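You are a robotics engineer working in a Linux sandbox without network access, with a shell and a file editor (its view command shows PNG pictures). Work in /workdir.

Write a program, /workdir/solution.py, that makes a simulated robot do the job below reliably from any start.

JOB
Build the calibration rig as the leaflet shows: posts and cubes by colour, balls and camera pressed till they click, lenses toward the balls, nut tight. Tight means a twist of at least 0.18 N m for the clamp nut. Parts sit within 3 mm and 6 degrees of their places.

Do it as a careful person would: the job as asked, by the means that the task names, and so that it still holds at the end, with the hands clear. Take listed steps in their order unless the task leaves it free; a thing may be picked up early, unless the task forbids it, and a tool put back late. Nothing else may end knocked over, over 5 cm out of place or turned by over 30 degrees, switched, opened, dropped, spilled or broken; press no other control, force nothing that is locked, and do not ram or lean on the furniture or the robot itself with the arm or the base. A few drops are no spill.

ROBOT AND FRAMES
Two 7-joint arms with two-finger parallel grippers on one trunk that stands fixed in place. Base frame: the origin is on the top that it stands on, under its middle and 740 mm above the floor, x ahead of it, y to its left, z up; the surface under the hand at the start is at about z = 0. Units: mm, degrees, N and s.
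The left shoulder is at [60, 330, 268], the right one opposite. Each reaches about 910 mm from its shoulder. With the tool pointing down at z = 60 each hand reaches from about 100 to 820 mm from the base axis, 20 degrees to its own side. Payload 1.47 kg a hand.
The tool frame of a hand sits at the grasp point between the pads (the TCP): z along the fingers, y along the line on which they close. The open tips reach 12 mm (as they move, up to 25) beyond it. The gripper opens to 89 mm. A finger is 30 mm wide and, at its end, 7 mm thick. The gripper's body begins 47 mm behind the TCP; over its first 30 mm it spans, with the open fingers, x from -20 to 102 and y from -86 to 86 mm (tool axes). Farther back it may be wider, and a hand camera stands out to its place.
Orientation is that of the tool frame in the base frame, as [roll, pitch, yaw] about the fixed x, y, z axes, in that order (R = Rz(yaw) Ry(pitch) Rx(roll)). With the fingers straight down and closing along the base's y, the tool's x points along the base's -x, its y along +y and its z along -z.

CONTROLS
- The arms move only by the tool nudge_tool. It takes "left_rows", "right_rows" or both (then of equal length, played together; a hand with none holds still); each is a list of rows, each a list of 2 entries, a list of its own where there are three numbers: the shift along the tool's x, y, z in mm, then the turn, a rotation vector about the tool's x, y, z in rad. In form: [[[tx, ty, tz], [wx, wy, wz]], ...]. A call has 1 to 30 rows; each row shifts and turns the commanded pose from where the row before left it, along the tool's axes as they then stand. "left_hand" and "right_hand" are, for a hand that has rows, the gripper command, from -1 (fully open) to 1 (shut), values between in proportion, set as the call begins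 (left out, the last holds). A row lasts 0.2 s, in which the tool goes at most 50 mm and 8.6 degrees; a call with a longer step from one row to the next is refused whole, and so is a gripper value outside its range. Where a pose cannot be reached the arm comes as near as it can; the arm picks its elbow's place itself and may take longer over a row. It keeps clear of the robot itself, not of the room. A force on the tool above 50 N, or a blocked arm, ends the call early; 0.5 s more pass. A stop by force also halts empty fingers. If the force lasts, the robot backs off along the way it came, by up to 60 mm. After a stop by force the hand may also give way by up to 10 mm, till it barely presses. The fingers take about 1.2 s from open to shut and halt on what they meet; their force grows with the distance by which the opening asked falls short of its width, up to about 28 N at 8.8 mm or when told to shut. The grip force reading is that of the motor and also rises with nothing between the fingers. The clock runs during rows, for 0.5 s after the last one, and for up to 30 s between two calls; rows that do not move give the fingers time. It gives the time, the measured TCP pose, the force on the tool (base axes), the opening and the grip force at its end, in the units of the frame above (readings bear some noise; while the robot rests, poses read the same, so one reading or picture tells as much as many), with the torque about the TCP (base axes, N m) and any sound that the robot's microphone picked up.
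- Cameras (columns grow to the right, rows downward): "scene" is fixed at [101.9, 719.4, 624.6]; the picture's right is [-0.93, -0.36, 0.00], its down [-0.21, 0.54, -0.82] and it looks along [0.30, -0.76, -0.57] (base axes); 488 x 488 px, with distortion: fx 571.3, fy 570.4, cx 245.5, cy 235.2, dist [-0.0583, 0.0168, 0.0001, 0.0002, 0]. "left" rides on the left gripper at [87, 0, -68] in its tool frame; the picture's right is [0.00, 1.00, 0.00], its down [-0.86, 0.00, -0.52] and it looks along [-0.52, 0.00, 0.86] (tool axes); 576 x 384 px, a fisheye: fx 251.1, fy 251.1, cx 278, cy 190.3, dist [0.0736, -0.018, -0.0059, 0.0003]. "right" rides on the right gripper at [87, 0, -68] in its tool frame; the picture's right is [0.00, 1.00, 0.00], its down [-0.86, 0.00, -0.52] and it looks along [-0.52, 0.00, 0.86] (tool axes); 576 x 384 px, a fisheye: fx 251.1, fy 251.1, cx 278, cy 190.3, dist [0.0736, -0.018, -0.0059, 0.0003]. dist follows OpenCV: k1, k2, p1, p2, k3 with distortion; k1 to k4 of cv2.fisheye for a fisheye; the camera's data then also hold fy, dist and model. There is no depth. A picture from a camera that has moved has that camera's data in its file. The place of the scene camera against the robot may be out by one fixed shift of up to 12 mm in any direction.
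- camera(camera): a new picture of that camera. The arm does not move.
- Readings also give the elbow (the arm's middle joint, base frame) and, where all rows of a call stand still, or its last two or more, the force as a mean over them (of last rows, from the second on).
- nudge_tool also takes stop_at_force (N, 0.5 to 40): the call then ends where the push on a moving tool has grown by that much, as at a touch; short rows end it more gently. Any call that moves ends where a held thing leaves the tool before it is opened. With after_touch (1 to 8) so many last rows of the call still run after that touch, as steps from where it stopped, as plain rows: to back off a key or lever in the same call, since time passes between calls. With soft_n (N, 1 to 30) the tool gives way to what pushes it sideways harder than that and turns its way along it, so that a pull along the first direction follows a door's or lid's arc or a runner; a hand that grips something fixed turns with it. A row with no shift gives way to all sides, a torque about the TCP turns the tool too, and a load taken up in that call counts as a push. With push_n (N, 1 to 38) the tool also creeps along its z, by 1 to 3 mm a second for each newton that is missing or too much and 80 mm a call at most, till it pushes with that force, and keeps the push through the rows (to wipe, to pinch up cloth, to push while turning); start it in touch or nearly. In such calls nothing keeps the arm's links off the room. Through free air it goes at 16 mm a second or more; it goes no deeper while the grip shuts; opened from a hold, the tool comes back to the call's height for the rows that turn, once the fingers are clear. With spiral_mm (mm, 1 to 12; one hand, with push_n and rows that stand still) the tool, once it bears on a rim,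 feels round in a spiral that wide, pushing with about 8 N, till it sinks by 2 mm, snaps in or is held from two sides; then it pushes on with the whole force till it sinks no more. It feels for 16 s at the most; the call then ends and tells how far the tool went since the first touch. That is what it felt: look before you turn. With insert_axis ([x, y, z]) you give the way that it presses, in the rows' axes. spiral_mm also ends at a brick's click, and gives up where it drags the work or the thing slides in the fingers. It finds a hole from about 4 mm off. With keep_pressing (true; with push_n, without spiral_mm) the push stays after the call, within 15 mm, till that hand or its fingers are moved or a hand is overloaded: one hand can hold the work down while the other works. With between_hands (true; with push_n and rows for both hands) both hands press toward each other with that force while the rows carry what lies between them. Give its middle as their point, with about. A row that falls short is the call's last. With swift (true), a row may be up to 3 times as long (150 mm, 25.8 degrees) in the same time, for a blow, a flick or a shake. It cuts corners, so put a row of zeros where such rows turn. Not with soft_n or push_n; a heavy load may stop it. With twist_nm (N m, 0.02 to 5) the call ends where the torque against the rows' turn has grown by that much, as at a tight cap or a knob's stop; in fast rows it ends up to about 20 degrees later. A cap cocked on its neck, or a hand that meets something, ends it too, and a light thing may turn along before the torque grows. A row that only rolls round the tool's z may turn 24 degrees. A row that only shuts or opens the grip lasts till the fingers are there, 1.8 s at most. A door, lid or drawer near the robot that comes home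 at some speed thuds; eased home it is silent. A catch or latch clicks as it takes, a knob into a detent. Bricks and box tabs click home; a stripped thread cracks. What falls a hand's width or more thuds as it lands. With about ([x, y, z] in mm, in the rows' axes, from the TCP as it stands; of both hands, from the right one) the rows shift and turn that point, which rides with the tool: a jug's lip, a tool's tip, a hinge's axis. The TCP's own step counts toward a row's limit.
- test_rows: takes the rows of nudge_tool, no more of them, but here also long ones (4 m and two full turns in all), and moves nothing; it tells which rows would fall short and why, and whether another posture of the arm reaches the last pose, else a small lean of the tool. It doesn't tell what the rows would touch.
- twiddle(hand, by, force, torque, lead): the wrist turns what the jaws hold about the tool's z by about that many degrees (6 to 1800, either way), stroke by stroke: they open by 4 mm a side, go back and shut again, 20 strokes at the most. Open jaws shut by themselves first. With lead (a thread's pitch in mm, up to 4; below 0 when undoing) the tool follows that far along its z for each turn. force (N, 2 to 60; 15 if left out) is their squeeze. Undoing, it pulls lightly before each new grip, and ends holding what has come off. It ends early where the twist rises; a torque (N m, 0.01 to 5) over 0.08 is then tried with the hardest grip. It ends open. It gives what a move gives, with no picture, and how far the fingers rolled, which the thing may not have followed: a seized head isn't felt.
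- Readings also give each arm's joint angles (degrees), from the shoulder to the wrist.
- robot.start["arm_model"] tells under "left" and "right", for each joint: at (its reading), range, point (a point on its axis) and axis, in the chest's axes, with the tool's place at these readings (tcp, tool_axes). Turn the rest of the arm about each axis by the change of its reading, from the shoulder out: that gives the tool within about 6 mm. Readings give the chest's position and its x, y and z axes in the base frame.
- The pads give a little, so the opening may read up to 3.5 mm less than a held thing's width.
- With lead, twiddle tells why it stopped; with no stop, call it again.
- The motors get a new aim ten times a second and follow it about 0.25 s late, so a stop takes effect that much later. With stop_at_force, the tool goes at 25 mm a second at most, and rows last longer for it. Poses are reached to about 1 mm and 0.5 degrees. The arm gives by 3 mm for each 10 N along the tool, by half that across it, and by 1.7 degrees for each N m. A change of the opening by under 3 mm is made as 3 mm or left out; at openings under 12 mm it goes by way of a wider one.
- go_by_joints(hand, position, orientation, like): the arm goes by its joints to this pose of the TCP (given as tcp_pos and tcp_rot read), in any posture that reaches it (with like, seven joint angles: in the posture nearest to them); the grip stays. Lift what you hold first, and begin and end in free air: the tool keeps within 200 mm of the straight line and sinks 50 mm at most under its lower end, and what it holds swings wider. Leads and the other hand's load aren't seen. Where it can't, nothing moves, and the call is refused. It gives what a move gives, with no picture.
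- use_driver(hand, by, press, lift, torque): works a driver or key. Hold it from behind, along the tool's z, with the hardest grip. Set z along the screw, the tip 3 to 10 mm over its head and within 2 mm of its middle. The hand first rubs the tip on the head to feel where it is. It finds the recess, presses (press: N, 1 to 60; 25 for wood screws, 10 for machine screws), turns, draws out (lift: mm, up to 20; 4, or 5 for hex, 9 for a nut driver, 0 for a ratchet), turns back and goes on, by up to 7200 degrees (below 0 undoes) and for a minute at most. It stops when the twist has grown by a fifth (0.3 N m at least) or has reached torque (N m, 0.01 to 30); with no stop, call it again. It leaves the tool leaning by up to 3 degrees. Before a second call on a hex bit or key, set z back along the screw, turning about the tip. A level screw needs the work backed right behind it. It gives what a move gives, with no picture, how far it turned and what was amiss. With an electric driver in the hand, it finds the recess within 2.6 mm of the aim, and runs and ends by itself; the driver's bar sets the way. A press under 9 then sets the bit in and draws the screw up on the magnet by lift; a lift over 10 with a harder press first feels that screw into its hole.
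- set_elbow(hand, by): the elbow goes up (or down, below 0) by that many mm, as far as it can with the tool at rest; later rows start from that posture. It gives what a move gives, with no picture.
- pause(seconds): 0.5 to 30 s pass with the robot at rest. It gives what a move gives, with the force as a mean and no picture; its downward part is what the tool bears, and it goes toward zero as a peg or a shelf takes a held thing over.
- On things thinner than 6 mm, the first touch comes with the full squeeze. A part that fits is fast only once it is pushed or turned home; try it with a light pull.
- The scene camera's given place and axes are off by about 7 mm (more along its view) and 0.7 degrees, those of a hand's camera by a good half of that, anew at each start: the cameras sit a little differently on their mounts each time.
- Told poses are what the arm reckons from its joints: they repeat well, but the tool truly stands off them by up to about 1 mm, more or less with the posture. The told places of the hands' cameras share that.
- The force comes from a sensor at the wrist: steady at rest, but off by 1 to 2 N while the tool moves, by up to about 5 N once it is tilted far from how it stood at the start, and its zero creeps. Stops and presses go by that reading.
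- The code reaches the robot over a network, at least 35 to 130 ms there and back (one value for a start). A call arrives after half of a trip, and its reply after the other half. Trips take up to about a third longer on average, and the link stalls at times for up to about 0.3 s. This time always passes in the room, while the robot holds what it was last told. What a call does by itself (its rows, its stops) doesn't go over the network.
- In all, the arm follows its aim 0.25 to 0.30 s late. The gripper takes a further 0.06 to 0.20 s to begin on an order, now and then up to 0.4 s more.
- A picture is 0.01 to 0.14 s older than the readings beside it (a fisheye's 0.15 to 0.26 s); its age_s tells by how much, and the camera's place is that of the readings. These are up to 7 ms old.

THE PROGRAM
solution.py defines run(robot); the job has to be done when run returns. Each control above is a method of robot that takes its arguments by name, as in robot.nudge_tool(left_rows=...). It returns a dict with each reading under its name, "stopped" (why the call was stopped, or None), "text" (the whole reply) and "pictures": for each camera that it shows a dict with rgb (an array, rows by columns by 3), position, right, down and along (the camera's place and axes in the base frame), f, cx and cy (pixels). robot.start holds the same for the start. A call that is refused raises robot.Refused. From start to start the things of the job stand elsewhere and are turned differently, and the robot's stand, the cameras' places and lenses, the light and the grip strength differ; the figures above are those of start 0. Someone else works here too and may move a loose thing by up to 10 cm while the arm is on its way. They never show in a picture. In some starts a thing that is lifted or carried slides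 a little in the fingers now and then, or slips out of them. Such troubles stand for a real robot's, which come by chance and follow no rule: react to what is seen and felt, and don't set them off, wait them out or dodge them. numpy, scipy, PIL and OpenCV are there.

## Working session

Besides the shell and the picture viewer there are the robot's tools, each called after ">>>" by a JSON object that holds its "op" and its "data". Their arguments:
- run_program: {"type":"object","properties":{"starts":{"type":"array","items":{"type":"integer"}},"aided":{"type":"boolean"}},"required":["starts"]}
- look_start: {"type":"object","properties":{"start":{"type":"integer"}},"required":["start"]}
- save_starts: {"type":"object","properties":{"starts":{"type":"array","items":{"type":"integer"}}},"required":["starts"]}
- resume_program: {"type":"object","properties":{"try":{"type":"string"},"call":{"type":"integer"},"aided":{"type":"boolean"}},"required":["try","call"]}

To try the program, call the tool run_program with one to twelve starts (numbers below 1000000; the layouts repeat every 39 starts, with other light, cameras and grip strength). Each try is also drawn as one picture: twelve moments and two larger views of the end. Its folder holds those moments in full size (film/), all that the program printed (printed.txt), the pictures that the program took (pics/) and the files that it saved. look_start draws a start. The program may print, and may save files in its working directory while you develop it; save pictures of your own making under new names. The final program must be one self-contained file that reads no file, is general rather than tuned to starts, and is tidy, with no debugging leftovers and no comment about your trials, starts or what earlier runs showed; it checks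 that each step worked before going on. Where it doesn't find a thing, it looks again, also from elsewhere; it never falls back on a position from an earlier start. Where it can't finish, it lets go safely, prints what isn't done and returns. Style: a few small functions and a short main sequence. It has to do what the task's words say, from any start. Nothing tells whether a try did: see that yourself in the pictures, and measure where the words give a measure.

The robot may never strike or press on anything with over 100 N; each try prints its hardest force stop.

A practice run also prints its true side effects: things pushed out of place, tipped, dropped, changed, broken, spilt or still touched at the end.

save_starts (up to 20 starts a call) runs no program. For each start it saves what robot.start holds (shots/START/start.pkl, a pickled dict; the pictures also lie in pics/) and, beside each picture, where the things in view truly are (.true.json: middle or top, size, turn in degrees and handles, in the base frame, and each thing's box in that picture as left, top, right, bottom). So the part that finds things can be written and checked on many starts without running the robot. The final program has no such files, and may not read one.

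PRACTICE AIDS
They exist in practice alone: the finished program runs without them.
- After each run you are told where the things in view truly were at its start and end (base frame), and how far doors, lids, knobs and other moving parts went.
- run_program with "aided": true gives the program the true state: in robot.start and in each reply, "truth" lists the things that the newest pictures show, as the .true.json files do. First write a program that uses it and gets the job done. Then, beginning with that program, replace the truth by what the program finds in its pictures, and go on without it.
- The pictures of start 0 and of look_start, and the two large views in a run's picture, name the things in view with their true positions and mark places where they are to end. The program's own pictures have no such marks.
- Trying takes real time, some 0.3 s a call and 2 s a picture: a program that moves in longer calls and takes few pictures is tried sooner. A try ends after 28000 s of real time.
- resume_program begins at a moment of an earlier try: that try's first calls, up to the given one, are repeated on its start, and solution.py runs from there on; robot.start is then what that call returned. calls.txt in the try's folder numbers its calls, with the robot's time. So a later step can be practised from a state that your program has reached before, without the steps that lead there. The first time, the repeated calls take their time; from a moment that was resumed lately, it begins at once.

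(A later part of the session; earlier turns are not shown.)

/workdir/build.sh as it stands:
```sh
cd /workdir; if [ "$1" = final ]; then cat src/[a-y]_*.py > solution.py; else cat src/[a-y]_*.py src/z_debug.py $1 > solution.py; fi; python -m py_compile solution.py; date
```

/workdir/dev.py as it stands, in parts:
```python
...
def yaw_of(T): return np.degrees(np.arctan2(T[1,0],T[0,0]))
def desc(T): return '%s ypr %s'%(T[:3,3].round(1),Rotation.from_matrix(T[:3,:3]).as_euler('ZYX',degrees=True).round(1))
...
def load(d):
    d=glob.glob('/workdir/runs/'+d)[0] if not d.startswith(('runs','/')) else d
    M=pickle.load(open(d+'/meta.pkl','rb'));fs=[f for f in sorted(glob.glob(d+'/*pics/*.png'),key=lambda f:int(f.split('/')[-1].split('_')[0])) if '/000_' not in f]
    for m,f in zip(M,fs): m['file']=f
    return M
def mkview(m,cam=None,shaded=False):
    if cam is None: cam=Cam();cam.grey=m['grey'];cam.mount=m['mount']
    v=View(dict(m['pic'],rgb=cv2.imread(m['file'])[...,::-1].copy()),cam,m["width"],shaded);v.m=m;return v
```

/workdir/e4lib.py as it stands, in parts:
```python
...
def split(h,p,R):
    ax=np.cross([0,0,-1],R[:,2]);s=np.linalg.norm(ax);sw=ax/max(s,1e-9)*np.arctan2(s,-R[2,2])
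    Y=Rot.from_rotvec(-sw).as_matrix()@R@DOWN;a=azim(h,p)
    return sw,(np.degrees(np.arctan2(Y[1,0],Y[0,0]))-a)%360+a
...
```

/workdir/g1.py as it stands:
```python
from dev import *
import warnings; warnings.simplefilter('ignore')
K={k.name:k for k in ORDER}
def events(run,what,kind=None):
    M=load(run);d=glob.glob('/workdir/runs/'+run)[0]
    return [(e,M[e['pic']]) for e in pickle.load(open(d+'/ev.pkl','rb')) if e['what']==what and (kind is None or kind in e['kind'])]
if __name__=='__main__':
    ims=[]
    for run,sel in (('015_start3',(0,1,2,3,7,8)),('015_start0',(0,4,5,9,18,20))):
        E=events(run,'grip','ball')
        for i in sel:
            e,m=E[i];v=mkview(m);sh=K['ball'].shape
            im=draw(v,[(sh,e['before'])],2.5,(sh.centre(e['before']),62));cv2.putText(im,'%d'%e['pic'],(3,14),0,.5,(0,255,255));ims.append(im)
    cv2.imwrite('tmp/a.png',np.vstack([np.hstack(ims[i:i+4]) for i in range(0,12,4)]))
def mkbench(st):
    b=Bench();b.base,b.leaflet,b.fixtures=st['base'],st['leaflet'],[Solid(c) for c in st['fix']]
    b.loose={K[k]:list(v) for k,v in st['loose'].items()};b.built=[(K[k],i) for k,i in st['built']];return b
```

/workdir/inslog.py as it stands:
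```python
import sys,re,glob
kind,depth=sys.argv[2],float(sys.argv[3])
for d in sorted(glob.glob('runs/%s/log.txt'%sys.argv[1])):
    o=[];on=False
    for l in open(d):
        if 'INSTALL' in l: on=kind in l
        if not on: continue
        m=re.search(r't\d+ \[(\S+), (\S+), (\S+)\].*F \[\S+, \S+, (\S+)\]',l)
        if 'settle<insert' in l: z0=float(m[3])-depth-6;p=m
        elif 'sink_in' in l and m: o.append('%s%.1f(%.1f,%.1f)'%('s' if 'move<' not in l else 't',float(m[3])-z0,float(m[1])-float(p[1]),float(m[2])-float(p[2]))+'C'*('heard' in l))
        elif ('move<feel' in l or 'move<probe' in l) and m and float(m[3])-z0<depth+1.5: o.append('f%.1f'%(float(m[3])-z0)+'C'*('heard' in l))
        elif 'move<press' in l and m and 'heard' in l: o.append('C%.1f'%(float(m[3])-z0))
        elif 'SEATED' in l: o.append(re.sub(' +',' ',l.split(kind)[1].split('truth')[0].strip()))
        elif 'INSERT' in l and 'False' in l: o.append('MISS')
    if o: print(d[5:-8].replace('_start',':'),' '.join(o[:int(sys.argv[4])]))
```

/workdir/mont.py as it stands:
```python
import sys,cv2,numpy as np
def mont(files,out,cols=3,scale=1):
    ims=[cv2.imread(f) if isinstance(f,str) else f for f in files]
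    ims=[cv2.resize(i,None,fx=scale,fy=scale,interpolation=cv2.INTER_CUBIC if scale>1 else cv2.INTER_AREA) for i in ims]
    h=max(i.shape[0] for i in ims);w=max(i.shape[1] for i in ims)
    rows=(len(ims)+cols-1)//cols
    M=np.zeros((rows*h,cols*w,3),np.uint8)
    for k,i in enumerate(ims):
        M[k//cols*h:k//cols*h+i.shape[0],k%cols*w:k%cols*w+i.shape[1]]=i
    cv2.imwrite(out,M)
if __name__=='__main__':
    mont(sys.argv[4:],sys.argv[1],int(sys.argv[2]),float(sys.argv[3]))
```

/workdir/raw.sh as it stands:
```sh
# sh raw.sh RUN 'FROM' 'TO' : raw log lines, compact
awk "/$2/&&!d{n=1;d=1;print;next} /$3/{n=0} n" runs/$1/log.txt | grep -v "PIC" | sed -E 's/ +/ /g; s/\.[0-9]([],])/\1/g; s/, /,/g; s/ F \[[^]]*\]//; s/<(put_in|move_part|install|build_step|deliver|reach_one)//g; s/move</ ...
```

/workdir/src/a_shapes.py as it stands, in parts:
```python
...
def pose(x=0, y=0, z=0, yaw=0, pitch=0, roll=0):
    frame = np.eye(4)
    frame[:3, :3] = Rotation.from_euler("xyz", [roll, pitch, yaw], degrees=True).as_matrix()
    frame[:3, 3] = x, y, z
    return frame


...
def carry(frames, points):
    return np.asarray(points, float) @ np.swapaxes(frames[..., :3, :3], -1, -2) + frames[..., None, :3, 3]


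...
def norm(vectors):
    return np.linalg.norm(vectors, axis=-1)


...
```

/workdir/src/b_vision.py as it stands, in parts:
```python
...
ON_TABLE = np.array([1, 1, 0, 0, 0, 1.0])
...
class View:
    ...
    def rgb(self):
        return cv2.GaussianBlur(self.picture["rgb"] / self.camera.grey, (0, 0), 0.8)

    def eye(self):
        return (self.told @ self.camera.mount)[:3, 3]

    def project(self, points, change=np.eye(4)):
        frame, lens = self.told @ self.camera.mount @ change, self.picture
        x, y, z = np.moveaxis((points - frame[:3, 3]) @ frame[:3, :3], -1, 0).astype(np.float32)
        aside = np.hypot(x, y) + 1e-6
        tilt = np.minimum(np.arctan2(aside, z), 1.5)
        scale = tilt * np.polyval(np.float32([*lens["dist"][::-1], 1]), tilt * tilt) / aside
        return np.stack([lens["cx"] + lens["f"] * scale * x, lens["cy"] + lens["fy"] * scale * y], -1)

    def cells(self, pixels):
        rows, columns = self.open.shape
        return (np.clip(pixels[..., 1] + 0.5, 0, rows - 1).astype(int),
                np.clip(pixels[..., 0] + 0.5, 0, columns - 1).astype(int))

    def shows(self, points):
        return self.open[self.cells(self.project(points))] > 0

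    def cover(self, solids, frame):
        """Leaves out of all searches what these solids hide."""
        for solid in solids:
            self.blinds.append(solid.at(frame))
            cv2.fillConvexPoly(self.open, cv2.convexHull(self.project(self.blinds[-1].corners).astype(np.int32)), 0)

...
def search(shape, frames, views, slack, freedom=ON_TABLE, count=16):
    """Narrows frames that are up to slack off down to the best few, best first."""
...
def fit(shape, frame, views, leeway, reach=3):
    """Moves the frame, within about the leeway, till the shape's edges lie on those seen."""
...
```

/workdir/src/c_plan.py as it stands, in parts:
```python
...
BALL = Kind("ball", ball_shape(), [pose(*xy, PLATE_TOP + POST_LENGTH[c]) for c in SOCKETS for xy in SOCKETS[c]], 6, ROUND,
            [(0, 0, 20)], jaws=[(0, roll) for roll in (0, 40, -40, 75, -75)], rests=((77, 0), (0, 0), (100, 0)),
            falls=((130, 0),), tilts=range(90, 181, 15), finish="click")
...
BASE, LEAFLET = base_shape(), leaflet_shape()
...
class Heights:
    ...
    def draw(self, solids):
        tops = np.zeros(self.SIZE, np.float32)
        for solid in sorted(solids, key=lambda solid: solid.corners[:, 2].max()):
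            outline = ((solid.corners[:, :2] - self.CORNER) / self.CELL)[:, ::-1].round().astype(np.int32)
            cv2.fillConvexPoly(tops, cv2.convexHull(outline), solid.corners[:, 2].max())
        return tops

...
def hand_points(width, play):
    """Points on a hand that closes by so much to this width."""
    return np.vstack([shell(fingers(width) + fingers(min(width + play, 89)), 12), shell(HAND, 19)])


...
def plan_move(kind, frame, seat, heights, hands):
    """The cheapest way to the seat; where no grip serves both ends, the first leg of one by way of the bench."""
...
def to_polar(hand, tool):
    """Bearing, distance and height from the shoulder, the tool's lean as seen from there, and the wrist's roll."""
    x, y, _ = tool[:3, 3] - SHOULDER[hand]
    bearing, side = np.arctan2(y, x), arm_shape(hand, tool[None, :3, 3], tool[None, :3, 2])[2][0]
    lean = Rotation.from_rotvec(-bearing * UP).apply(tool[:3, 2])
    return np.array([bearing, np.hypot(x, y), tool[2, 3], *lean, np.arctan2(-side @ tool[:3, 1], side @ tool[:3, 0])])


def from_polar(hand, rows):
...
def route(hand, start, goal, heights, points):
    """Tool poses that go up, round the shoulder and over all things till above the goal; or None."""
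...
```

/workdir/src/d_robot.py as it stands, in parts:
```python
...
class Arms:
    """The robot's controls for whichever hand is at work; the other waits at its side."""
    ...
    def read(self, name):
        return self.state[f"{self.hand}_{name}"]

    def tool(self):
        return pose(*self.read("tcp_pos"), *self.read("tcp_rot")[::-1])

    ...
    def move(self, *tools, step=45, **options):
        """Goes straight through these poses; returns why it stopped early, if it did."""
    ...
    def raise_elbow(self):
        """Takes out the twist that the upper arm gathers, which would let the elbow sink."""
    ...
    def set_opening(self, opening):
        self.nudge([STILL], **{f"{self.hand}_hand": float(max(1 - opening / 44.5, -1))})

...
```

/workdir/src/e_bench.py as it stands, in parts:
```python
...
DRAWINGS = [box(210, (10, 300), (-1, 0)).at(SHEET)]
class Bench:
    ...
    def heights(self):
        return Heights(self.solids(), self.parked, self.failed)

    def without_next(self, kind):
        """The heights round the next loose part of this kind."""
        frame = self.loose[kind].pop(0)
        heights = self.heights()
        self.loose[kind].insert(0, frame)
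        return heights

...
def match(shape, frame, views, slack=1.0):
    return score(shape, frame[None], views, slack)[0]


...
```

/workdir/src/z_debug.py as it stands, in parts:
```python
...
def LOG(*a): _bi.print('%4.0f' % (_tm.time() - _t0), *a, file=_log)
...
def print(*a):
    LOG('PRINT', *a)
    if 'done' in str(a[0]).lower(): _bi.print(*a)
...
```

```bash
cd /workdir && cat > tmp/map.py <<'E'
def run(robot):
    arms = Arms(robot); T0 = arms.tool()
    def test(poses):
        rows = []
        for a, b in zip([T0, *poses], poses):
            c = np.linalg.inv(a) @ b; rows.append([c[:3, 3].tolist(), Rotation.from_matrix(c[:3, :3]).as_rotvec().tolist()])
        return robot.test_rows(right_rows=rows)
    import re
    first = True
    for bearing, tilt, roll in ((27, 35, 0), (0, 35, 0), (90, 35, 0), (-60, 35, 0), (27, 50, 0), (27, 60, 0), (27, 35, 90), (27, 35, 160), (27, 25, 0)):
        out = []
        for z in (30, 60, 75, 90, 110, 130, 160, 200):
            R = [260, 200, *range(160, 70, -5)]; t = np.radians(tilt)
            r = test(from_polar('right', np.array([(np.radians(bearing), d, z, -np.sin(t), 0, -np.cos(t), np.radians(roll)) for d in R])))
            if first: LOG(r['text'][:700], list(r)); first = False
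            m = re.search(r'row (\d+): (.*?)[;)]', r['text'])
            out.append('%d:%s' % (z, '%d%s' % (R[int(m[1]) - 1], 'B' if 'body' in m[2] else m[2][:7] if 'joint' in m[2] else m[2][-12:]) if m else '-'))
        LOG(bearing, tilt, roll, *out)
E
sh build.sh tmp/map.py
```

```text
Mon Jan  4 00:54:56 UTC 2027
```

>>> {"op": "run_program", "data": {"starts": [24], "aided": true}}

```text
start 24: the program ran to its end; ended at 6 s after 72 calls; force stops 0; side effects: none; picture: runs/026_start24/film.png
truly, at the start (base frame, mm): rig base middle [277.0, -141.0, 17.0], turned 0.0 degrees; red post middle [392.0, -442.0, 29.0], turned -90.0 degrees; yellow post middle [392.0, -338.0, 39.0], turned -90.0 degrees; blue post middle [448.0, -390.0, 49.0], turned -90.0 degrees; red post middle [392.0, -390.0, 29.0], turned -90.0 degrees; blue post middle [448.0, -442.0, 49.0], turned -90.0 degrees; yellow post middle [448.0, -338.0, 39.0], turned -90.0 degrees; green tag cube middle [160.0, 25.0, 17.0], turned -53.0 degrees; orange tag cube middle [236.0, 130.0, 17.0], turned -66.0 degrees; camera mast middle [460.0, 70.0, 66.0], turned -90.0 degrees; camera bracket middle [445.0, 223.0, 9.0], turned 71.0 degrees; marker ball middle [334.0, -268.0, 11.0], turned -23.0 degrees; marker ball middle [152.0, -274.0, 11.0], turned 84.0 degrees; marker ball middle [116.0, -466.0, 11.0], turned -64.0 degrees; marker ball middle [328.0, -338.0, 19.0], turned -90.0 degrees; marker ball middle [328.0, -390.0, 19.0], turned -90.0 degrees
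truly, at the end (base frame, mm): rig base middle [277.0, -141.0, 17.0], turned 0.0 degrees; red post middle [392.0, -442.0, 29.0], turned -90.0 degrees; yellow post middle [392.0, -338.0, 39.0], turned -90.0 degrees; blue post middle [448.0, -390.0, 49.0], turned -90.0 degrees; red post middle [392.0, -390.0, 29.0], turned -90.0 degrees; blue post middle [448.0, -442.0, 49.0], turned -90.0 degrees; yellow post middle [448.0, -338.0, 39.0], turned -90.0 degrees; green tag cube middle [160.0, 25.0, 17.0], turned -53.0 degrees; orange tag cube middle [236.0, 130.0, 17.0], turned -66.0 degrees; camera mast middle [460.0, 70.0, 66.0], turned -90.0 degrees; camera bracket middle [445.0, 223.0, 9.0], turned 71.0 degrees; marker ball middle [334.0, -268.0, 11.0], turned -23.0 degrees; marker ball middle [152.0, -274.0, 11.0], turned 84.0 degrees; marker ball middle [116.0, -466.0, 11.0], turned -64.0 degrees; marker ball middle [328.0, -338.0, 19.0], turned -90.0 degrees; marker ball middle [328.0, -390.0, 19.0], turned -90.0 degrees
```

```bash
cd /workdir && cat runs/026*/log.txt | cut -c1-900; sh build.sh
```

```text
   0 right hand would fall short: row 1, 2, 3, 4, 5, 6, 7, 8, 9, 10, 11, 12, 13, 14, 15, 16, 17, 18, 19, 20 (row 1: joint 2, 7 at its end (1 is at the shoulder); short by 253.0 mm and 85.0 degrees; no clear posture reaches the last pose from here) ['stopped', 'text', 'right hand would fall short', 'truth', 'pictures']
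   3 27 35 0 30:260joint 2 60:260joint 2 75:260joint 2 90:260joint 2 110:260joint 2 130:260joint 2 160:260joint 2 200:260he other arm
   9 0 35 0 30:80B 60:80B 75:80B 90:80B 110:- 130:- 160:- 200:-
  12 90 35 0 30:260B 60:260B 75:260B 90:260B 110:260B 130:260B 160:260B 200:260B
  17 -60 35 0 30:80B 60:85B 75:85B 90:85B 110:75B 130:75B 160:75B 200:-
  20 27 50 0 30:260joint 2 60:260joint 2 75:260joint 2 90:260joint 2 110:260joint 2 130:260joint 2 160:260joint 2 200:260joint 2
  23 27 60 0 30:260joint 2 60:260joint 2 75:260joint 2 90:260joint 2 110:260joint 2 130:260joint 2 160:260joint 2 200:260joint 2
  28 27 35 90 30:130B 60:130B 75:120B 90:115B 110:115B 130:260he other arm 160:260he other arm 200:260he other arm
  31 27 35 160 30:105B 60:100B 75:100B 90:100B 110:95B 130:260he other arm 160:260he other arm 200:260he other arm
  35 27 25 0 30:260joint 2 60:260joint 2 75:260joint 2 90:260joint 2 110:260joint 2 130:260joint 2 160:260joint 2 200:260he other arm
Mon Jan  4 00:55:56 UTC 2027
```

```bash
cd /workdir && python - <<'E'
s=open('tmp/map.py').read()
s=s.replace("arms = Arms(robot); T0 = arms.tool()","""arms = Arms(robot)
    for h, b in (('left', 1.4), ('right', 0.3)):
        arms.hand = h; arms.set_opening(40); arms.move(*from_polar(h, np.linspace(to_polar(h, arms.tool()), [b, 330, 290, 0, 0, -1, 0], 20))); arms.raise_elbow()
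    T0 = arms.tool()""").replace("first = True","first = False")
s=s.replace("((27, 35, 0), (0, 35, 0), (90, 35, 0), (-60, 35, 0), (27, 50, 0), (27, 60, 0), (27, 35, 90), (27, 35, 160), (27, 25, 0))","((27, 35, 0), (10, 35, 0), (45, 35, 0), (60, 35, 0), (27, 50, 0), (27, 35, 60), (27, 35, -60), (27, 25, 0))")
open('tmp/map.py','w').write(s)
E
sh build.sh tmp/map.py; cat > q1.py <<'E'
from k1 import *
import dev,re
d='runs/025_start24';E=pickle.load(open(d+'/ev.pkl','rb'));M=load(d)
e=[e for e in E if e['what']=='seen' and norm(e['frame'][:2,3]-(137,-272))<5][0];b=mkbench(e['state']);b.parked=dict(left=np.array([134,753,290.]),right=np.array([134,-753,290.]))
p=plan_move(BALL,b.loose[BALL][0],b.base@BALL.seats[1],b.without_next(BALL),['right','left']);g=p.source@p.grip
print(desc(g),to_polar('right',g));[print(desc(t)) for t in route('right',M[e['pic']]['tool'],pose(z=45)@g,b.heights(),hand_points(40,0))[-3:]]
E
python q1.py
```

```text
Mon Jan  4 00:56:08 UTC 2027
[ 159.7 -275.1   31.8] ypr [ -6.9  35.4 180. ] [  0.5  113.82  31.81  -0.47   0.34  -0.82   0.14]
[ 199.2 -282.7  135.8] ypr [ -12.1   22.1 -179.4]
[ 179.3 -277.4  117.7] ypr [  -9.5   28.8 -179.5]
[ 159.7 -275.1   88.2] ypr [  -6.9   35.4 -180. ]
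```

>>> {"op": "resume_program", "data": {"try": "026_start24", "call": 0}}

```text
refused: call: 1 to 72 in that try
```

```bash
cd /workdir && grep -v '#' runs/027*/log.txt | cut -c1-200; sh build.sh
```

```text
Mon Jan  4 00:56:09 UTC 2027grep: runs/027*/log.txt: No such file or directory
```

```bash
cd /workdir && sh build.sh tmp/map.py
```

```text
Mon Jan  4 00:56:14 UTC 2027
```

>>> {"op": "resume_program", "data": {"try": "026_start24", "call": 1}}

```text
start 24: the program ran to its end; ended at 28 s after 71 calls; force stops 0; side effects: none; picture: runs/027_start24/film.png
truly, at the start (base frame, mm): rig base middle [277.0, -141.0, 17.0], turned 0.0 degrees; red post middle [392.0, -442.0, 29.0], turned -90.0 degrees; yellow post middle [392.0, -338.0, 39.0], turned -90.0 degrees; blue post middle [448.0, -390.0, 49.0], turned -90.0 degrees; red post middle [392.0, -390.0, 29.0], turned -90.0 degrees; blue post middle [448.0, -442.0, 49.0], turned -90.0 degrees; yellow post middle [448.0, -338.0, 39.0], turned -90.0 degrees; green tag cube middle [160.0, 25.0, 17.0], turned -53.0 degrees; orange tag cube middle [236.0, 130.0, 17.0], turned -66.0 degrees; camera mast middle [460.0, 70.0, 66.0], turned -90.0 degrees; camera bracket middle [445.0, 223.0, 9.0], turned 71.0 degrees; marker ball middle [334.0, -268.0, 11.0], turned -23.0 degrees; marker ball middle [152.0, -274.0, 11.0], turned 84.0 degrees; marker ball middle [116.0, -466.0, 11.0], turned -64.0 degrees; marker ball middle [328.0, -338.0, 19.0], turned -90.0 degrees; marker ball middle [328.0, -390.0, 19.0], turned -90.0 degrees
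truly, at the end (base frame, mm): rig base middle [277.0, -141.0, 17.0], turned 0.0 degrees; red post middle [392.0, -442.0, 29.0], turned -90.0 degrees; yellow post middle [392.0, -338.0, 39.0], turned -90.0 degrees; blue post middle [448.0, -390.0, 49.0], turned -90.0 degrees; red post middle [392.0, -390.0, 29.0], turned -90.0 degrees; blue post middle [448.0, -442.0, 49.0], turned -90.0 degrees; yellow post middle [448.0, -338.0, 39.0], turned -90.0 degrees; green tag cube middle [160.0, 25.0, 17.0], turned -53.0 degrees; orange tag cube middle [236.0, 130.0, 17.0], turned -66.0 degrees; camera mast middle [460.0, 70.0, 66.0], turned -90.0 degrees; camera bracket middle [445.0, 223.0, 9.0], turned 71.0 degrees; marker ball middle [334.0, -268.0, 11.0], turned -23.0 degrees; marker ball middle [152.0, -274.0, 11.0], turned 84.0 degrees; marker ball middle [116.0, -466.0, 11.0], turned -64.0 degrees; marker ball middle [328.0, -338.0, 19.0], turned -90.0 degrees; marker ball middle [328.0, -390.0, 19.0], turned -90.0 degrees
```

```bash
cd /workdir && grep -v '#' runs/027*/log.txt | cut -c1-200; sh build.sh
```

```text
  19 27 35 0 30:90B 60:100B 75:100B 90:100B 110:90B 130:90B 160:90B 200:85B
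  23 10 35 0 30:95B 60:105B 75:105B 90:105B 110:90B 130:90B 160:90B 200:90B
  27 45 35 0 30:90B 60:100B 75:100B 90:100B 110:85B 130:85B 160:85B 200:85B
  31 60 35 0 30:90B 60:95B 75:95B 90:95B 110:85B 130:85B 160:85B 200:85B
  35 27 50 0 30:95B 60:105B 75:105B 90:105B 110:90B 130:90B 160:90B 200:90B
  38 27 35 60 30:110B 60:115B 75:115B 90:115B 110:100B 130:100B 160:100B 200:100B
  43 27 35 -60 30:110B 60:115B 75:115B 90:115B 110:100B 130:100B 160:100B 200:100B
  46 27 25 0 30:90B 60:100B 75:100B 90:100B 110:90B 130:85B 160:85B 200:85B
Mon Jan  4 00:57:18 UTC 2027
```

```bash
cd /workdir && cat > p2.py <<'E'
from k1 import *
d='runs/025_start30';M=load(d);e=[e for e in pickle.load(open(d+'/ev.pkl','rb')) if e['what']=='seen' and e['kind']=='camera'][0];L=e['state']['leaflet'];print(desc(L),'camera in leaflet frame',desc(np.linalg.inv(L)@e['frame']))
m=M[e['pic']-1];v=mkview(m);im=draw(v,[],2)
for a,b,c in (((165,100,0),(165,600,0),(0,0,255)),((200,100,0),(200,600,0),(255,0,0)),((240,100,0),(240,600,0),(255,0,255)),((0,212,0),(160,212,0),(0,255,0)),((0,212,12),(160,212,289),(0,255,0)),((160,212,0),(160,212,289),(0,255,0))):
    for u,w in v.project(carry(L,np.linspace(a,b,60))): cv2.circle(im,(int(2*u+1),int(2*w+1)),1,c,-1)
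cv2.imwrite('tmp/a.png',im[60:700,100:1000])
E
python p2.py; cut -c1-70 tmp/leaf.txt | awk -F'|' '{print $2}' | tr -d '[]' | awk '{printf "%d,%d ",$1,$4}'
```

```text
[513.4  47.8   0. ] ypr [-1.6  0.   0. ] camera in leaflet frame [128.9 259.5   0. ] ypr [173.  -0.   0.]
563,-2 547,2 516,2 569,2 482,1 536,-6 559,-2 520,0 498,-2 586,0 574,-3 574,0 485,-12 555,-7 456,-3 524,2 560,1 510,47 589,-2 521,-2 552,3 600,0 511,-10 539,-2 502,-5 563,-3 512,1 591,1 538,0 547,6 510,-2 555,0 573,-5 440,-7 555,-4 488,7 531,-1 559,1 586,0 557,-2 
```

View /workdir/tmp/a.png

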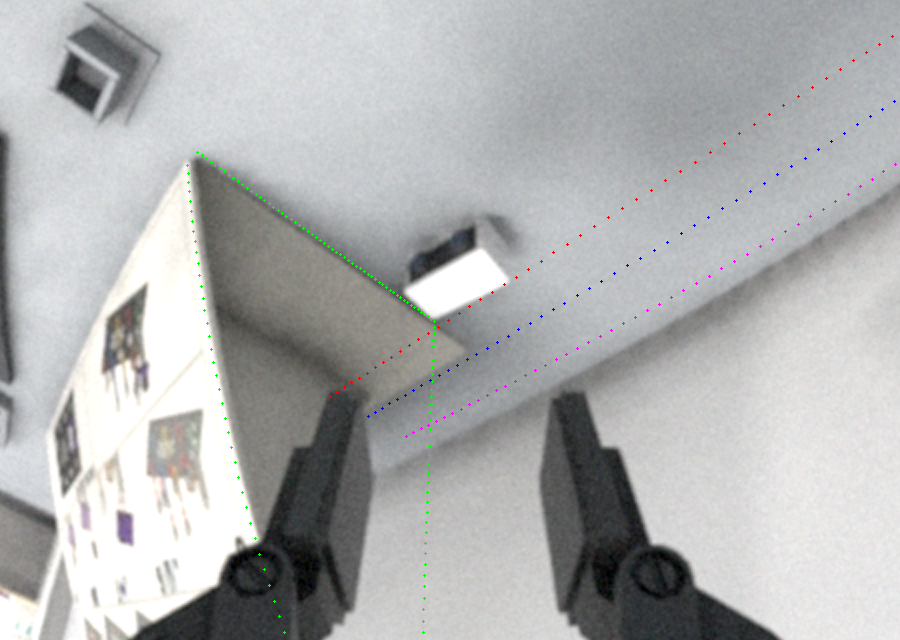

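```bash
cd /workdir; cat > p3.py <<'E'
from k1 import *
ims=[]
for d in sorted(glob.glob('runs/02[135]_*')):
    M=load(d);e=pickle.load(open(d+'/ev.pkl','rb'))[0];L=e['state']['leaflet'];M=M[:e['pic']+1]
    if 'file' not in M[-1]: continue
    X,Y=np.meshgrid(np.arange(1000,500,-5.),np.arange(800,-800,-5.),indexing='ij');P=np.stack([X,Y,0*X],-1);best=np.full(X.shape,1e9);im=np.zeros(X.shape+(3,),np.uint8)
    for m in M:
        v=mkview(m);q=np.where(v.shows(P),norm(P-v.eye()),1e9);px=v.project(P);k=q<best;best[k]=q[k];im[k]=cv2.remap(draw(v,[],1),px[...,0],px[...,1],1)[k]
    for x,y,_ in carry(L,np.linspace((192,-700,0),(192,700,0),50)): cv2.circle(im,(int((800-y)/5),int((1000-x)/5)),0,(0,0,255),-1)
    im[40,::6]=(255,0,0);cv2.putText(im,d.split('start')[1],(140,12),0,.4,(0,0,255));ims.append(np.pad(im,((0,3),(0,3),(0,0))))
mont(ims,'tmp/a.png',4)
E
python p3.py
```

```text
(no output)
```

View /workdir/tmp/a.png

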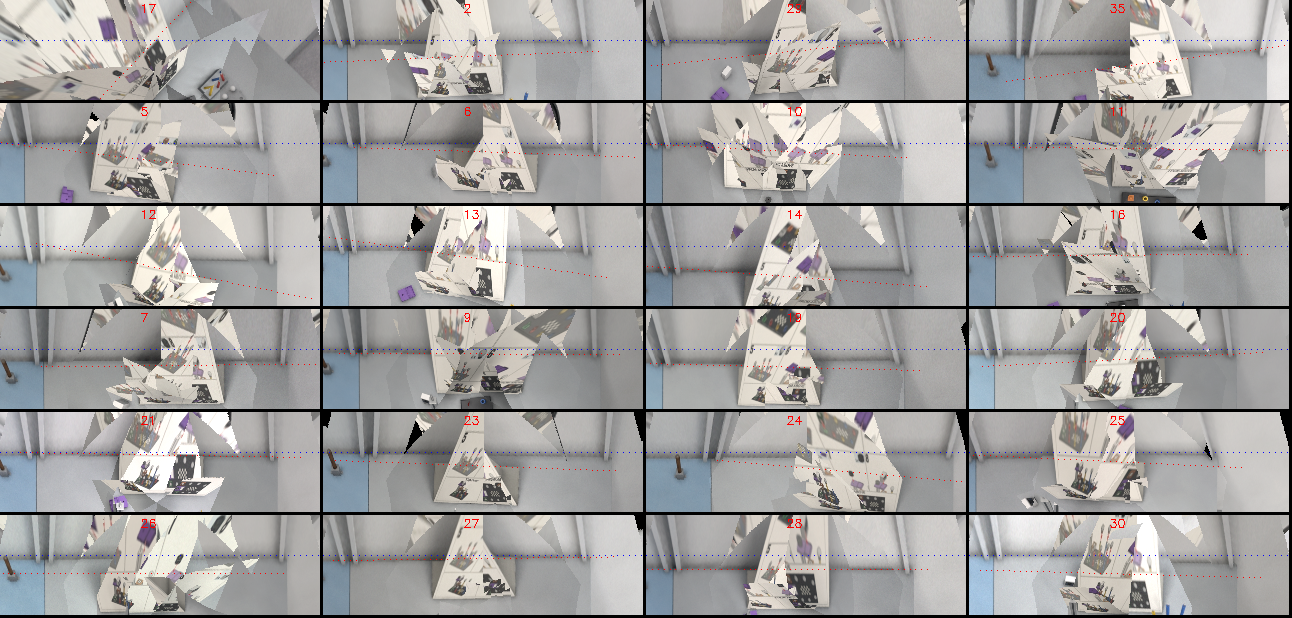

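```bash
cd /workdir && cat > p4.py <<'E'
from k1 import *
import multiprocessing as mp
def one(d):
    M=load(d);e=pickle.load(open(d+'/ev.pkl','rb'))[0];st=e['state'];L=st['leaflet'];M=[m for m in M[:e['pic']+1] if 'get_bearings' not in m['who']]
    cams={}
    for h,(g,mo) in st['cams'].items(): cams[h]=Cam();cams[h].grey,cams[h].mount=g,mo
    V=[mkview(m,cams[m['hand']]) for m in M]
    for v in V: v.cover(DRAWINGS,L)
    walls=np.array([L@pose(190,yaw=yaw)@pose(3.7*abs(yaw)+gap) for yaw in range(-20,21) for gap in range(-20,150,5)])
    foot=np.linspace((0,-600,0),(0,600,0),60)
    rise=0;n=0
    for v in V:
        g=np.log(v.rgb().mean(2)+.1);(a,b)=[v.cells(v.project(carry(walls,foot+o))) for o in ((-4,0,0),(0,0,20))]
        w=v.open[a]*v.open[b];rise=rise+(np.clip(g[b]-g[a],-.15,.15)*w).sum(1);n=n+w.sum(1)
    s=abs(rise)/(n+40);k=s.argmax();W=walls[k];mast=st['loose']['mast'][0][:3,3]
    far=norm((walls-W)[:,:3,3])>45
    return '%s: %.0f %.0f° %.2f/%.2f'%(d.split('start')[1],-carry(np.linalg.inv(W),[mast])[0,0],yaw_of(W),rise[k]/(n[k]+40),s[far].max())
with mp.Pool(2) as p: print('; '.join(p.map(one,sorted(glob.glob('runs/02[135]_*')))))
E
OMP_NUM_THREADS=1 python p4.py
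```

```text
17: 351 46° 0.09/0.06; 2: 351 -1° 0.10/0.08; 29: 355 -1° 0.10/0.09; 35: 351 -1° 0.10/0.08; 5: 339 0° 0.10/0.08; 6: 344 0° 0.10/0.08; 10: 346 -0° 0.10/0.07; 11: 336 1° 0.07/0.05; 12: 343 -0° 0.09/0.07; 13: 351 -0° 0.10/0.09; 14: 346 -0° 0.11/0.09; 16: 296 1° -0.09/0.09; 7: 347 -0° 0.09/0.08; 9: 349 -0° 0.11/0.10; 19: 349 -0° 0.10/0.10; 20: 343 1° 0.10/0.09; 21: 348 0° 0.10/0.05; 23: 339 1° 0.10/0.07; 24: 341 1° 0.10/0.08; 25: 346 -1° 0.10/0.10; 26: 345 0° 0.10/0.08; 27: 348 -0° 0.10/0.07; 28: 342 -1° 0.11/0.07; 30: 339 -1° 0.09/0.07
```

```bash
cd /workdir && python - <<'E'
s=open('p4.py').read()
s=s.replace("(a,b)=[v.cells(v.project(carry(walls,foot+o))) for o in ((-4,0,0),(0,0,20))]","(a,c,b)=[v.cells(v.project(carry(walls,foot+o))) for o in ((-30,0,0),(0,0,0),(0,0,20))]").replace("np.clip(g[b]-g[a],-.15,.15)","np.clip(np.minimum(g[a],g[b])-g[c],0,.1)").replace("%.2f/%.2f","%.3f/%.3f")
open('p4.py','w').write(s)
E
OMP_NUM_THREADS=1 python p4.py
```

```text
17: 338 45° 0.045/0.021; 2: 336 -1° 0.056/0.020; 29: 335 -1° 0.062/0.029; 35: 329 0° 0.059/0.022; 5: 334 0° 0.061/0.022; 6: 329 0° 0.059/0.029; 10: 334 -1° 0.055/0.023; 11: 327 -1° 0.045/0.028; 12: 333 -0° 0.059/0.026; 13: 336 -0° 0.060/0.024; 14: 331 -0° 0.065/0.023; 16: 332 -0° 0.057/0.025; 7: 342 -0° 0.059/0.027; 9: 339 -0° 0.067/0.027; 19: 339 -0° 0.065/0.029; 20: 331 -0° 0.061/0.028; 21: 333 -1° 0.055/0.025; 23: 332 -0° 0.059/0.017; 24: 333 0° 0.060/0.034; 25: 331 -1° 0.065/0.028; 26: 330 0° 0.062/0.020; 27: 338 -0° 0.062/0.023; 28: 332 -1° 0.066/0.025; 30: 339 -1° 0.062/0.025
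```

```bash
cd /workdir && sh raw.sh 025_start26 'INSTALL bracket' 'INSTALL nut' | grep -v '#' | cut -c1-120; sh raw.sh 025_start21 'INSTALL nut' 'INSTALL cam' | grep -v '#' | grep -v AIM | cut -c1-120; python inslog.py 025_start21 nut 10 32;  sh raw.sh 025_start24 'INSTALL ball 0' 'PRINT' | grep -v '#' | cut -c1-140; python inslog.py 025_start24 ball 6 26; sh raw.sh 025_start23 'INSTALL ball 1' 'INSTALL ball 4' | grep -E 'GRIP|AIM|FELT|PLAN' | cut -c1-130
```

```text
1665 INSTALL bracket 0 call 761 MB 330 cpu 192
1682 SEEN bracket [351.5 230.3 0] [84.4 -0. 0. ] 0.74 truth-est [-0.6 0.8 -0] yaw 84.0 tilt 0
1682 PLAN bracket right seated cost 1.7 w 56.0 tilts 0 0 hold [ 8. -0. 14]
1711 GRIP bracket foot [-0.2 0.6 -0] rot [-0. -0.3 0] 0.49->0.67 truth-est [0.6 0.4 0] yaw -83.0 tilt 0
1763 PRINT bracket: the base is out of sight
1796 SEEN bracket [184.3 14.7 0] [-0. 0. 0.] 0.73 truth-est [-0.3 0.3 -0] yaw 0.0 tilt 0
1796 PLAN bracket right seated cost 2.9 w 56.0 tilts 0 0 hold [37. 0. 13]
1824 GRIP bracket foot [0.5 0.5 0] rot [ 0.2 -0.1 0] 0.31->0.74 truth-est [-0.6 -0. 0. ] yaw -82.0 tilt 0
1867 PRINT bracket: the base is out of sight
1898 SEEN bracket [227.6 16. 0] [179.8 0. 0. ] 0.71 truth-est [-0.6 -0. -0] yaw -180.0 tilt 0
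1900 PLAN bracket right seated cost 16.2 w 56.0 tilts 0 0 hold [ 0. 0. 12]
1928 GRIP bracket foot [-0.3 0.5 -0] rot [-0.4 0.3 0] 0.63->0.71 truth-est [-0.9 0.5 0] yaw -82.0 tilt 1
1928 BASE moved [ 0.1 -0] [392.7 -35.5 0] [-81.8 -0. -0. ] 0.29
1928 AIM [0.1 0.3 0. ] [-0.3 -0. -0]
1935 INSERT bracket True off(tool axes) [ 0.3 0.5 -0. ] dz 0.0 
1939 SEATED bracket True [ 0.4 0.2 -0] 3.4 deg 0.64 truth-est [-0.3 0.3 -1. ] yaw -82.0 tilt 4
1473 INSTALL nut 0 call 688 MB 327 cpu 149
1491 SEEN nut [397. 230.1 0] [-9.6 -0. 0. ] 0.63 
1491 PLAN nut left seated cost 1.7 w 26.8 tilts 0 0 hold [ 0. 0. 18]
1517 GRIP nut foot [0.3 0.6 0] rot [-0.3 -1.1 -0] 0.26->0.62 
1530 BASE moved [0.1 0] [374.5 20.5 -0] [-90.1 -0. -0. ] 0.12
1538 GRIP nut foot [-0.2 -0.2 -0] rot [-0. 0.1 -0] 0.56->0.59 
1697 FELT probes 25 None h 10.4
1697 INSERT nut False off(tool axes) [ -1.1 2.3 -10] dz 10.4 
1742 SEEN nut [459.9 331.2 0] [-1.6 0. -0. ] 0.61 
1743 PLAN nut left seated cost 1.6 w 26.8 tilts 0 0 hold [ 0. 0. 18]
1766 GRIP nut foot [-0.1 0.2 0. ] rot [-0.1 -0.8 -0] 0.57->0.57 
1780 BASE moved [ 0. -0.] [374.5 20.5 -0] [-90.1 -0. -0. ] 0.17
1789 GRIP nut foot [-0. 0.4 -0. ] rot [ 0.3 0.3 -0] 0.56->0.61 
1800 FELT probes 1 [0. 0.] h 6.7
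2065 INSERT nut True off(tool axes) [0.7 1.1 0. ] dz 0.0 
2069 SEATED nut True [-0.5 -0.4 0] 0.2 deg 0.48 
025:21 f10.2 f9.9 f9.8 f10.0 f10.0 f9.9 f9.8 f10.0 f9.6 f10.0 f10.0 f9.6 f9.9 f9.9 f9.7 f10.1 f9.9 f9.7 f9.9 f9.9 f9.8 f9.9 f9.9 f11.4 f9.8 f9.7 MISS f5.9 True [-0.5 -0.4 0.1] 0.2 deg 0.48
 872 INSTALL ball 0 call 359 MB 297 cpu 94
 882 SEEN ball [ 340.8 -253.6 7] [ 66.3 -78. 0. ] 0.38 truth-est [-0. -0.9 -1. ] yaw -23.0 tilt 77
 883 PLAN ball right seated cost 5.3 w 24.1 tilts 28 50 hold [-8. -0. 17]
 904 GRIP ball foot [ 0.2 0.7 -0] rot [ 0. -0.1 -0. ] 0.35->0.44 truth-est [-1. -0.4 -0] yaw 0.0 tilt 2
 904 BASE moved [-0.3 1] [ 277.6 -140.5 0. ] [ 0.6 -0. -0. ] 0.27
 904 AIM [0. 0.1 0. ] [0. 0. 0.]
 998 FELT probes 25 None h 6.5
 998 INSERT ball False off(tool axes) [-6.2 2.8 -2] dz 6.5 
1038 SEEN ball [390.2 89.8 7] [ 0.8 -76. -0. ] 0.55 truth-est [-1.3 0.5 -1] yaw -90.0 tilt 77
1039 PLAN ball right seated cost 4.5 w 24.1 tilts 26 50 hold [-8. -0. 17]
1060 GRIP ball foot [ 0. 1.1 -0] rot [-0.7 -0.1 0] 0.32->0.45 truth-est [-0.5 1.1 -0] yaw -16.0 tilt 5
025:24 f5.8 f6.4 f6.7 f6.5 f6.6 f6.5 f6.4 f6.4 f6.8 f6.5 f6.6 f6.8 f6.5 f6.4 f6.7 f6.4 f6.5 f6.8 f7.0 f6.6 f6.7 f6.4 f6.5 f6.5 f6.7 MISS
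 997 PLAN ball right VIA [ 460. -154.5 7] [90. 77. 0.] cost 9.8 w 24.1 tilts 24 23 hold [ 8. -0. 17]
1052 PLAN ball right seated cost 5.2 w 24.1 tilts 35 40 hold [ 8. -0. 17]
1073 GRIP ball foot [ 0. 0.9 -0] rot [0.1 0. 0. ] 0.23->0.30 truth-est [-0.1 0.3 0] yaw -172.0 tilt 9
1082 AIM [-0. -0. 0.] [-0. 0. -0.]
1091 GRIP ball foot [ 0.7 -0. -0] rot [0. 0. 0] 0.48->0.40 truth-est [ 0.2 -0.6 -0] yaw -172.0 tilt 9
1091 AIM [-0. -0. 0.] [-0. 0. -0.]
1131 FELT probes 10 [-2.7 -1] h 1.7
1184 PLAN ball right seated cost 5.1 w 24.1 tilts 16 60 hold [-8. -0. 17]
1207 GRIP ball foot [-0.4 0.6 -0] rot [ 0.3 -0.3 -0] 0.16->0.21 truth-est [0.3 1.3 1] yaw -77.0 tilt 8
1207 AIM [-0. 0.1 -0. ] [ 0. 0. -0.]
1239 FELT probes 7 [0.9 1] h 1.5
1280 PLAN ball right seated cost 6.0 w 24.1 tilts 25 50 hold [ 0. -0. 18]
1304 GRIP ball foot [-0.1 0.8 -0. ] rot [ 0. -0.1 -0. ] 0.29->0.31 
1313 AIM [-0. -0. 0.] [-0. 0. 0.]
1323 GRIP ball foot [-0.6 0.6 0. ] rot [0.1 0. 0. ] 0.47->0.42 
1323 AIM [-0. 0. 0.] [-0. 0. 0.]
1347 FELT probes 5 [-0.9 1] h 1.5
```

```bash
cd /workdir && cat runs/0[12][8912345]_*/log.txt | grep -A1 "FELT probes" | grep FELT | sed -E 's/.*probes//; s/ h .*//; s/ +/ /g' | sort -n | uniq -c | awk '{$1=$1"x";print}' | tr '\n' ';'; cat > q2.py <<'E'
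from k1 import *
import copy,multiprocessing as mp
def one(d):
    E=pickle.load(open(d+'/ev.pkl','rb'));M=load(d);R=[]
    I=[e for e in E if e['what']=='install']
    for i,m in enumerate(M):
        if m['who'].startswith('deliver') or 'locate_base' in m['who']:
            e=[e for e in I if e['pic']<i][-1];b=mkbench(e['state'])
            if len(b.built)<13: continue
            v=mkview(m,shaded=m['who'].startswith('deliver'))
            for g in E:
                if g['what']=='grip' and g['pic']==i: v.cover(K[g['kind']].shape.solids,g['frame'])
            if not v.shaded: v.cover(DRAWINGS,b.leaflet)
            f0=fit(BASE,b.base,[v],.4*ON_TABLE);s0=match(BASE,f0,[v]);t0=match(BASE,b.base,[v],2)
            for k,j in b.built: v.cover(k.shape.solids,b.base@k.seats[j])
            f1=fit(BASE,b.base,[v],.4*ON_TABLE);off=max(match(BASE,fit(BASE,pose(*o)@b.base,[v],.4*ON_TABLE),[v]) for o in ((9,3),(-3,9)))
            R.append((v.shaded,s0,match(BASE,f1,[v]),off,t0,match(BASE,b.base,[v],2),norm((f0-b.base)[:3,3]),norm((f1-b.base)[:3,3])))
    return R
with mp.Pool(2) as p: R=np.array(sum(p.map(one,sorted(glob.glob('runs/02[35]_*'))),[]))
print('\nscore, covered, wrong pose, slack2, slack2 covered, shift, shift covered')
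for s in (1,0): print('hover' if s else 'look',(R[:,0]==s).sum());print(np.percentile(R[R[:,0]==s,1:],[0,10,50,90,100],axis=0))
E
OMP_NUM_THREADS=1 python q2.py
```

```text
152x 1 [0. 0.];14x 2 [-1.8 0. ];2x 3 [1.8 0. ];2x 4 [-0.9 -1.5];3x 5 [-0.9 1.5];2x 6 [ 0.9 -1.5];1x 7 [0.9 1.5];1x 9 [3.6 0. ];2x 10 [-2.7 -1.5];1x 24 [ 1.8 -3. ];2x 25 None;
score, covered, wrong pose, slack2, slack2 covered, shift, shift covered
hover 121
[[ 0.02  0.08 -0.12  0.05  0.09  0.07  0.05]
 [ 0.17  0.18 -0.01  0.19  0.17  0.24  0.23]
 [ 0.27  0.31  0.09  0.27  0.29  0.78  0.78]
 [ 0.49  0.59  0.21  0.49  0.54  1.51  1.5 ]
 [ 0.65  0.65  0.34  0.57  0.61  2.27  2.27]]
look 39
[[-0.51 -0.34 -0.54 -0.52 -0.34  0.09  0.09]
 [-0.22 -0.01 -0.3  -0.19  0.    0.21  0.21]
 [ 0.36  0.54  0.01  0.38  0.51  0.52  0.51]
 [ 0.45  0.6   0.15  0.46  0.57  1.44  1.42]
 [ 0.54  0.65  0.25  0.53  0.6   1.97  1.96]]
```

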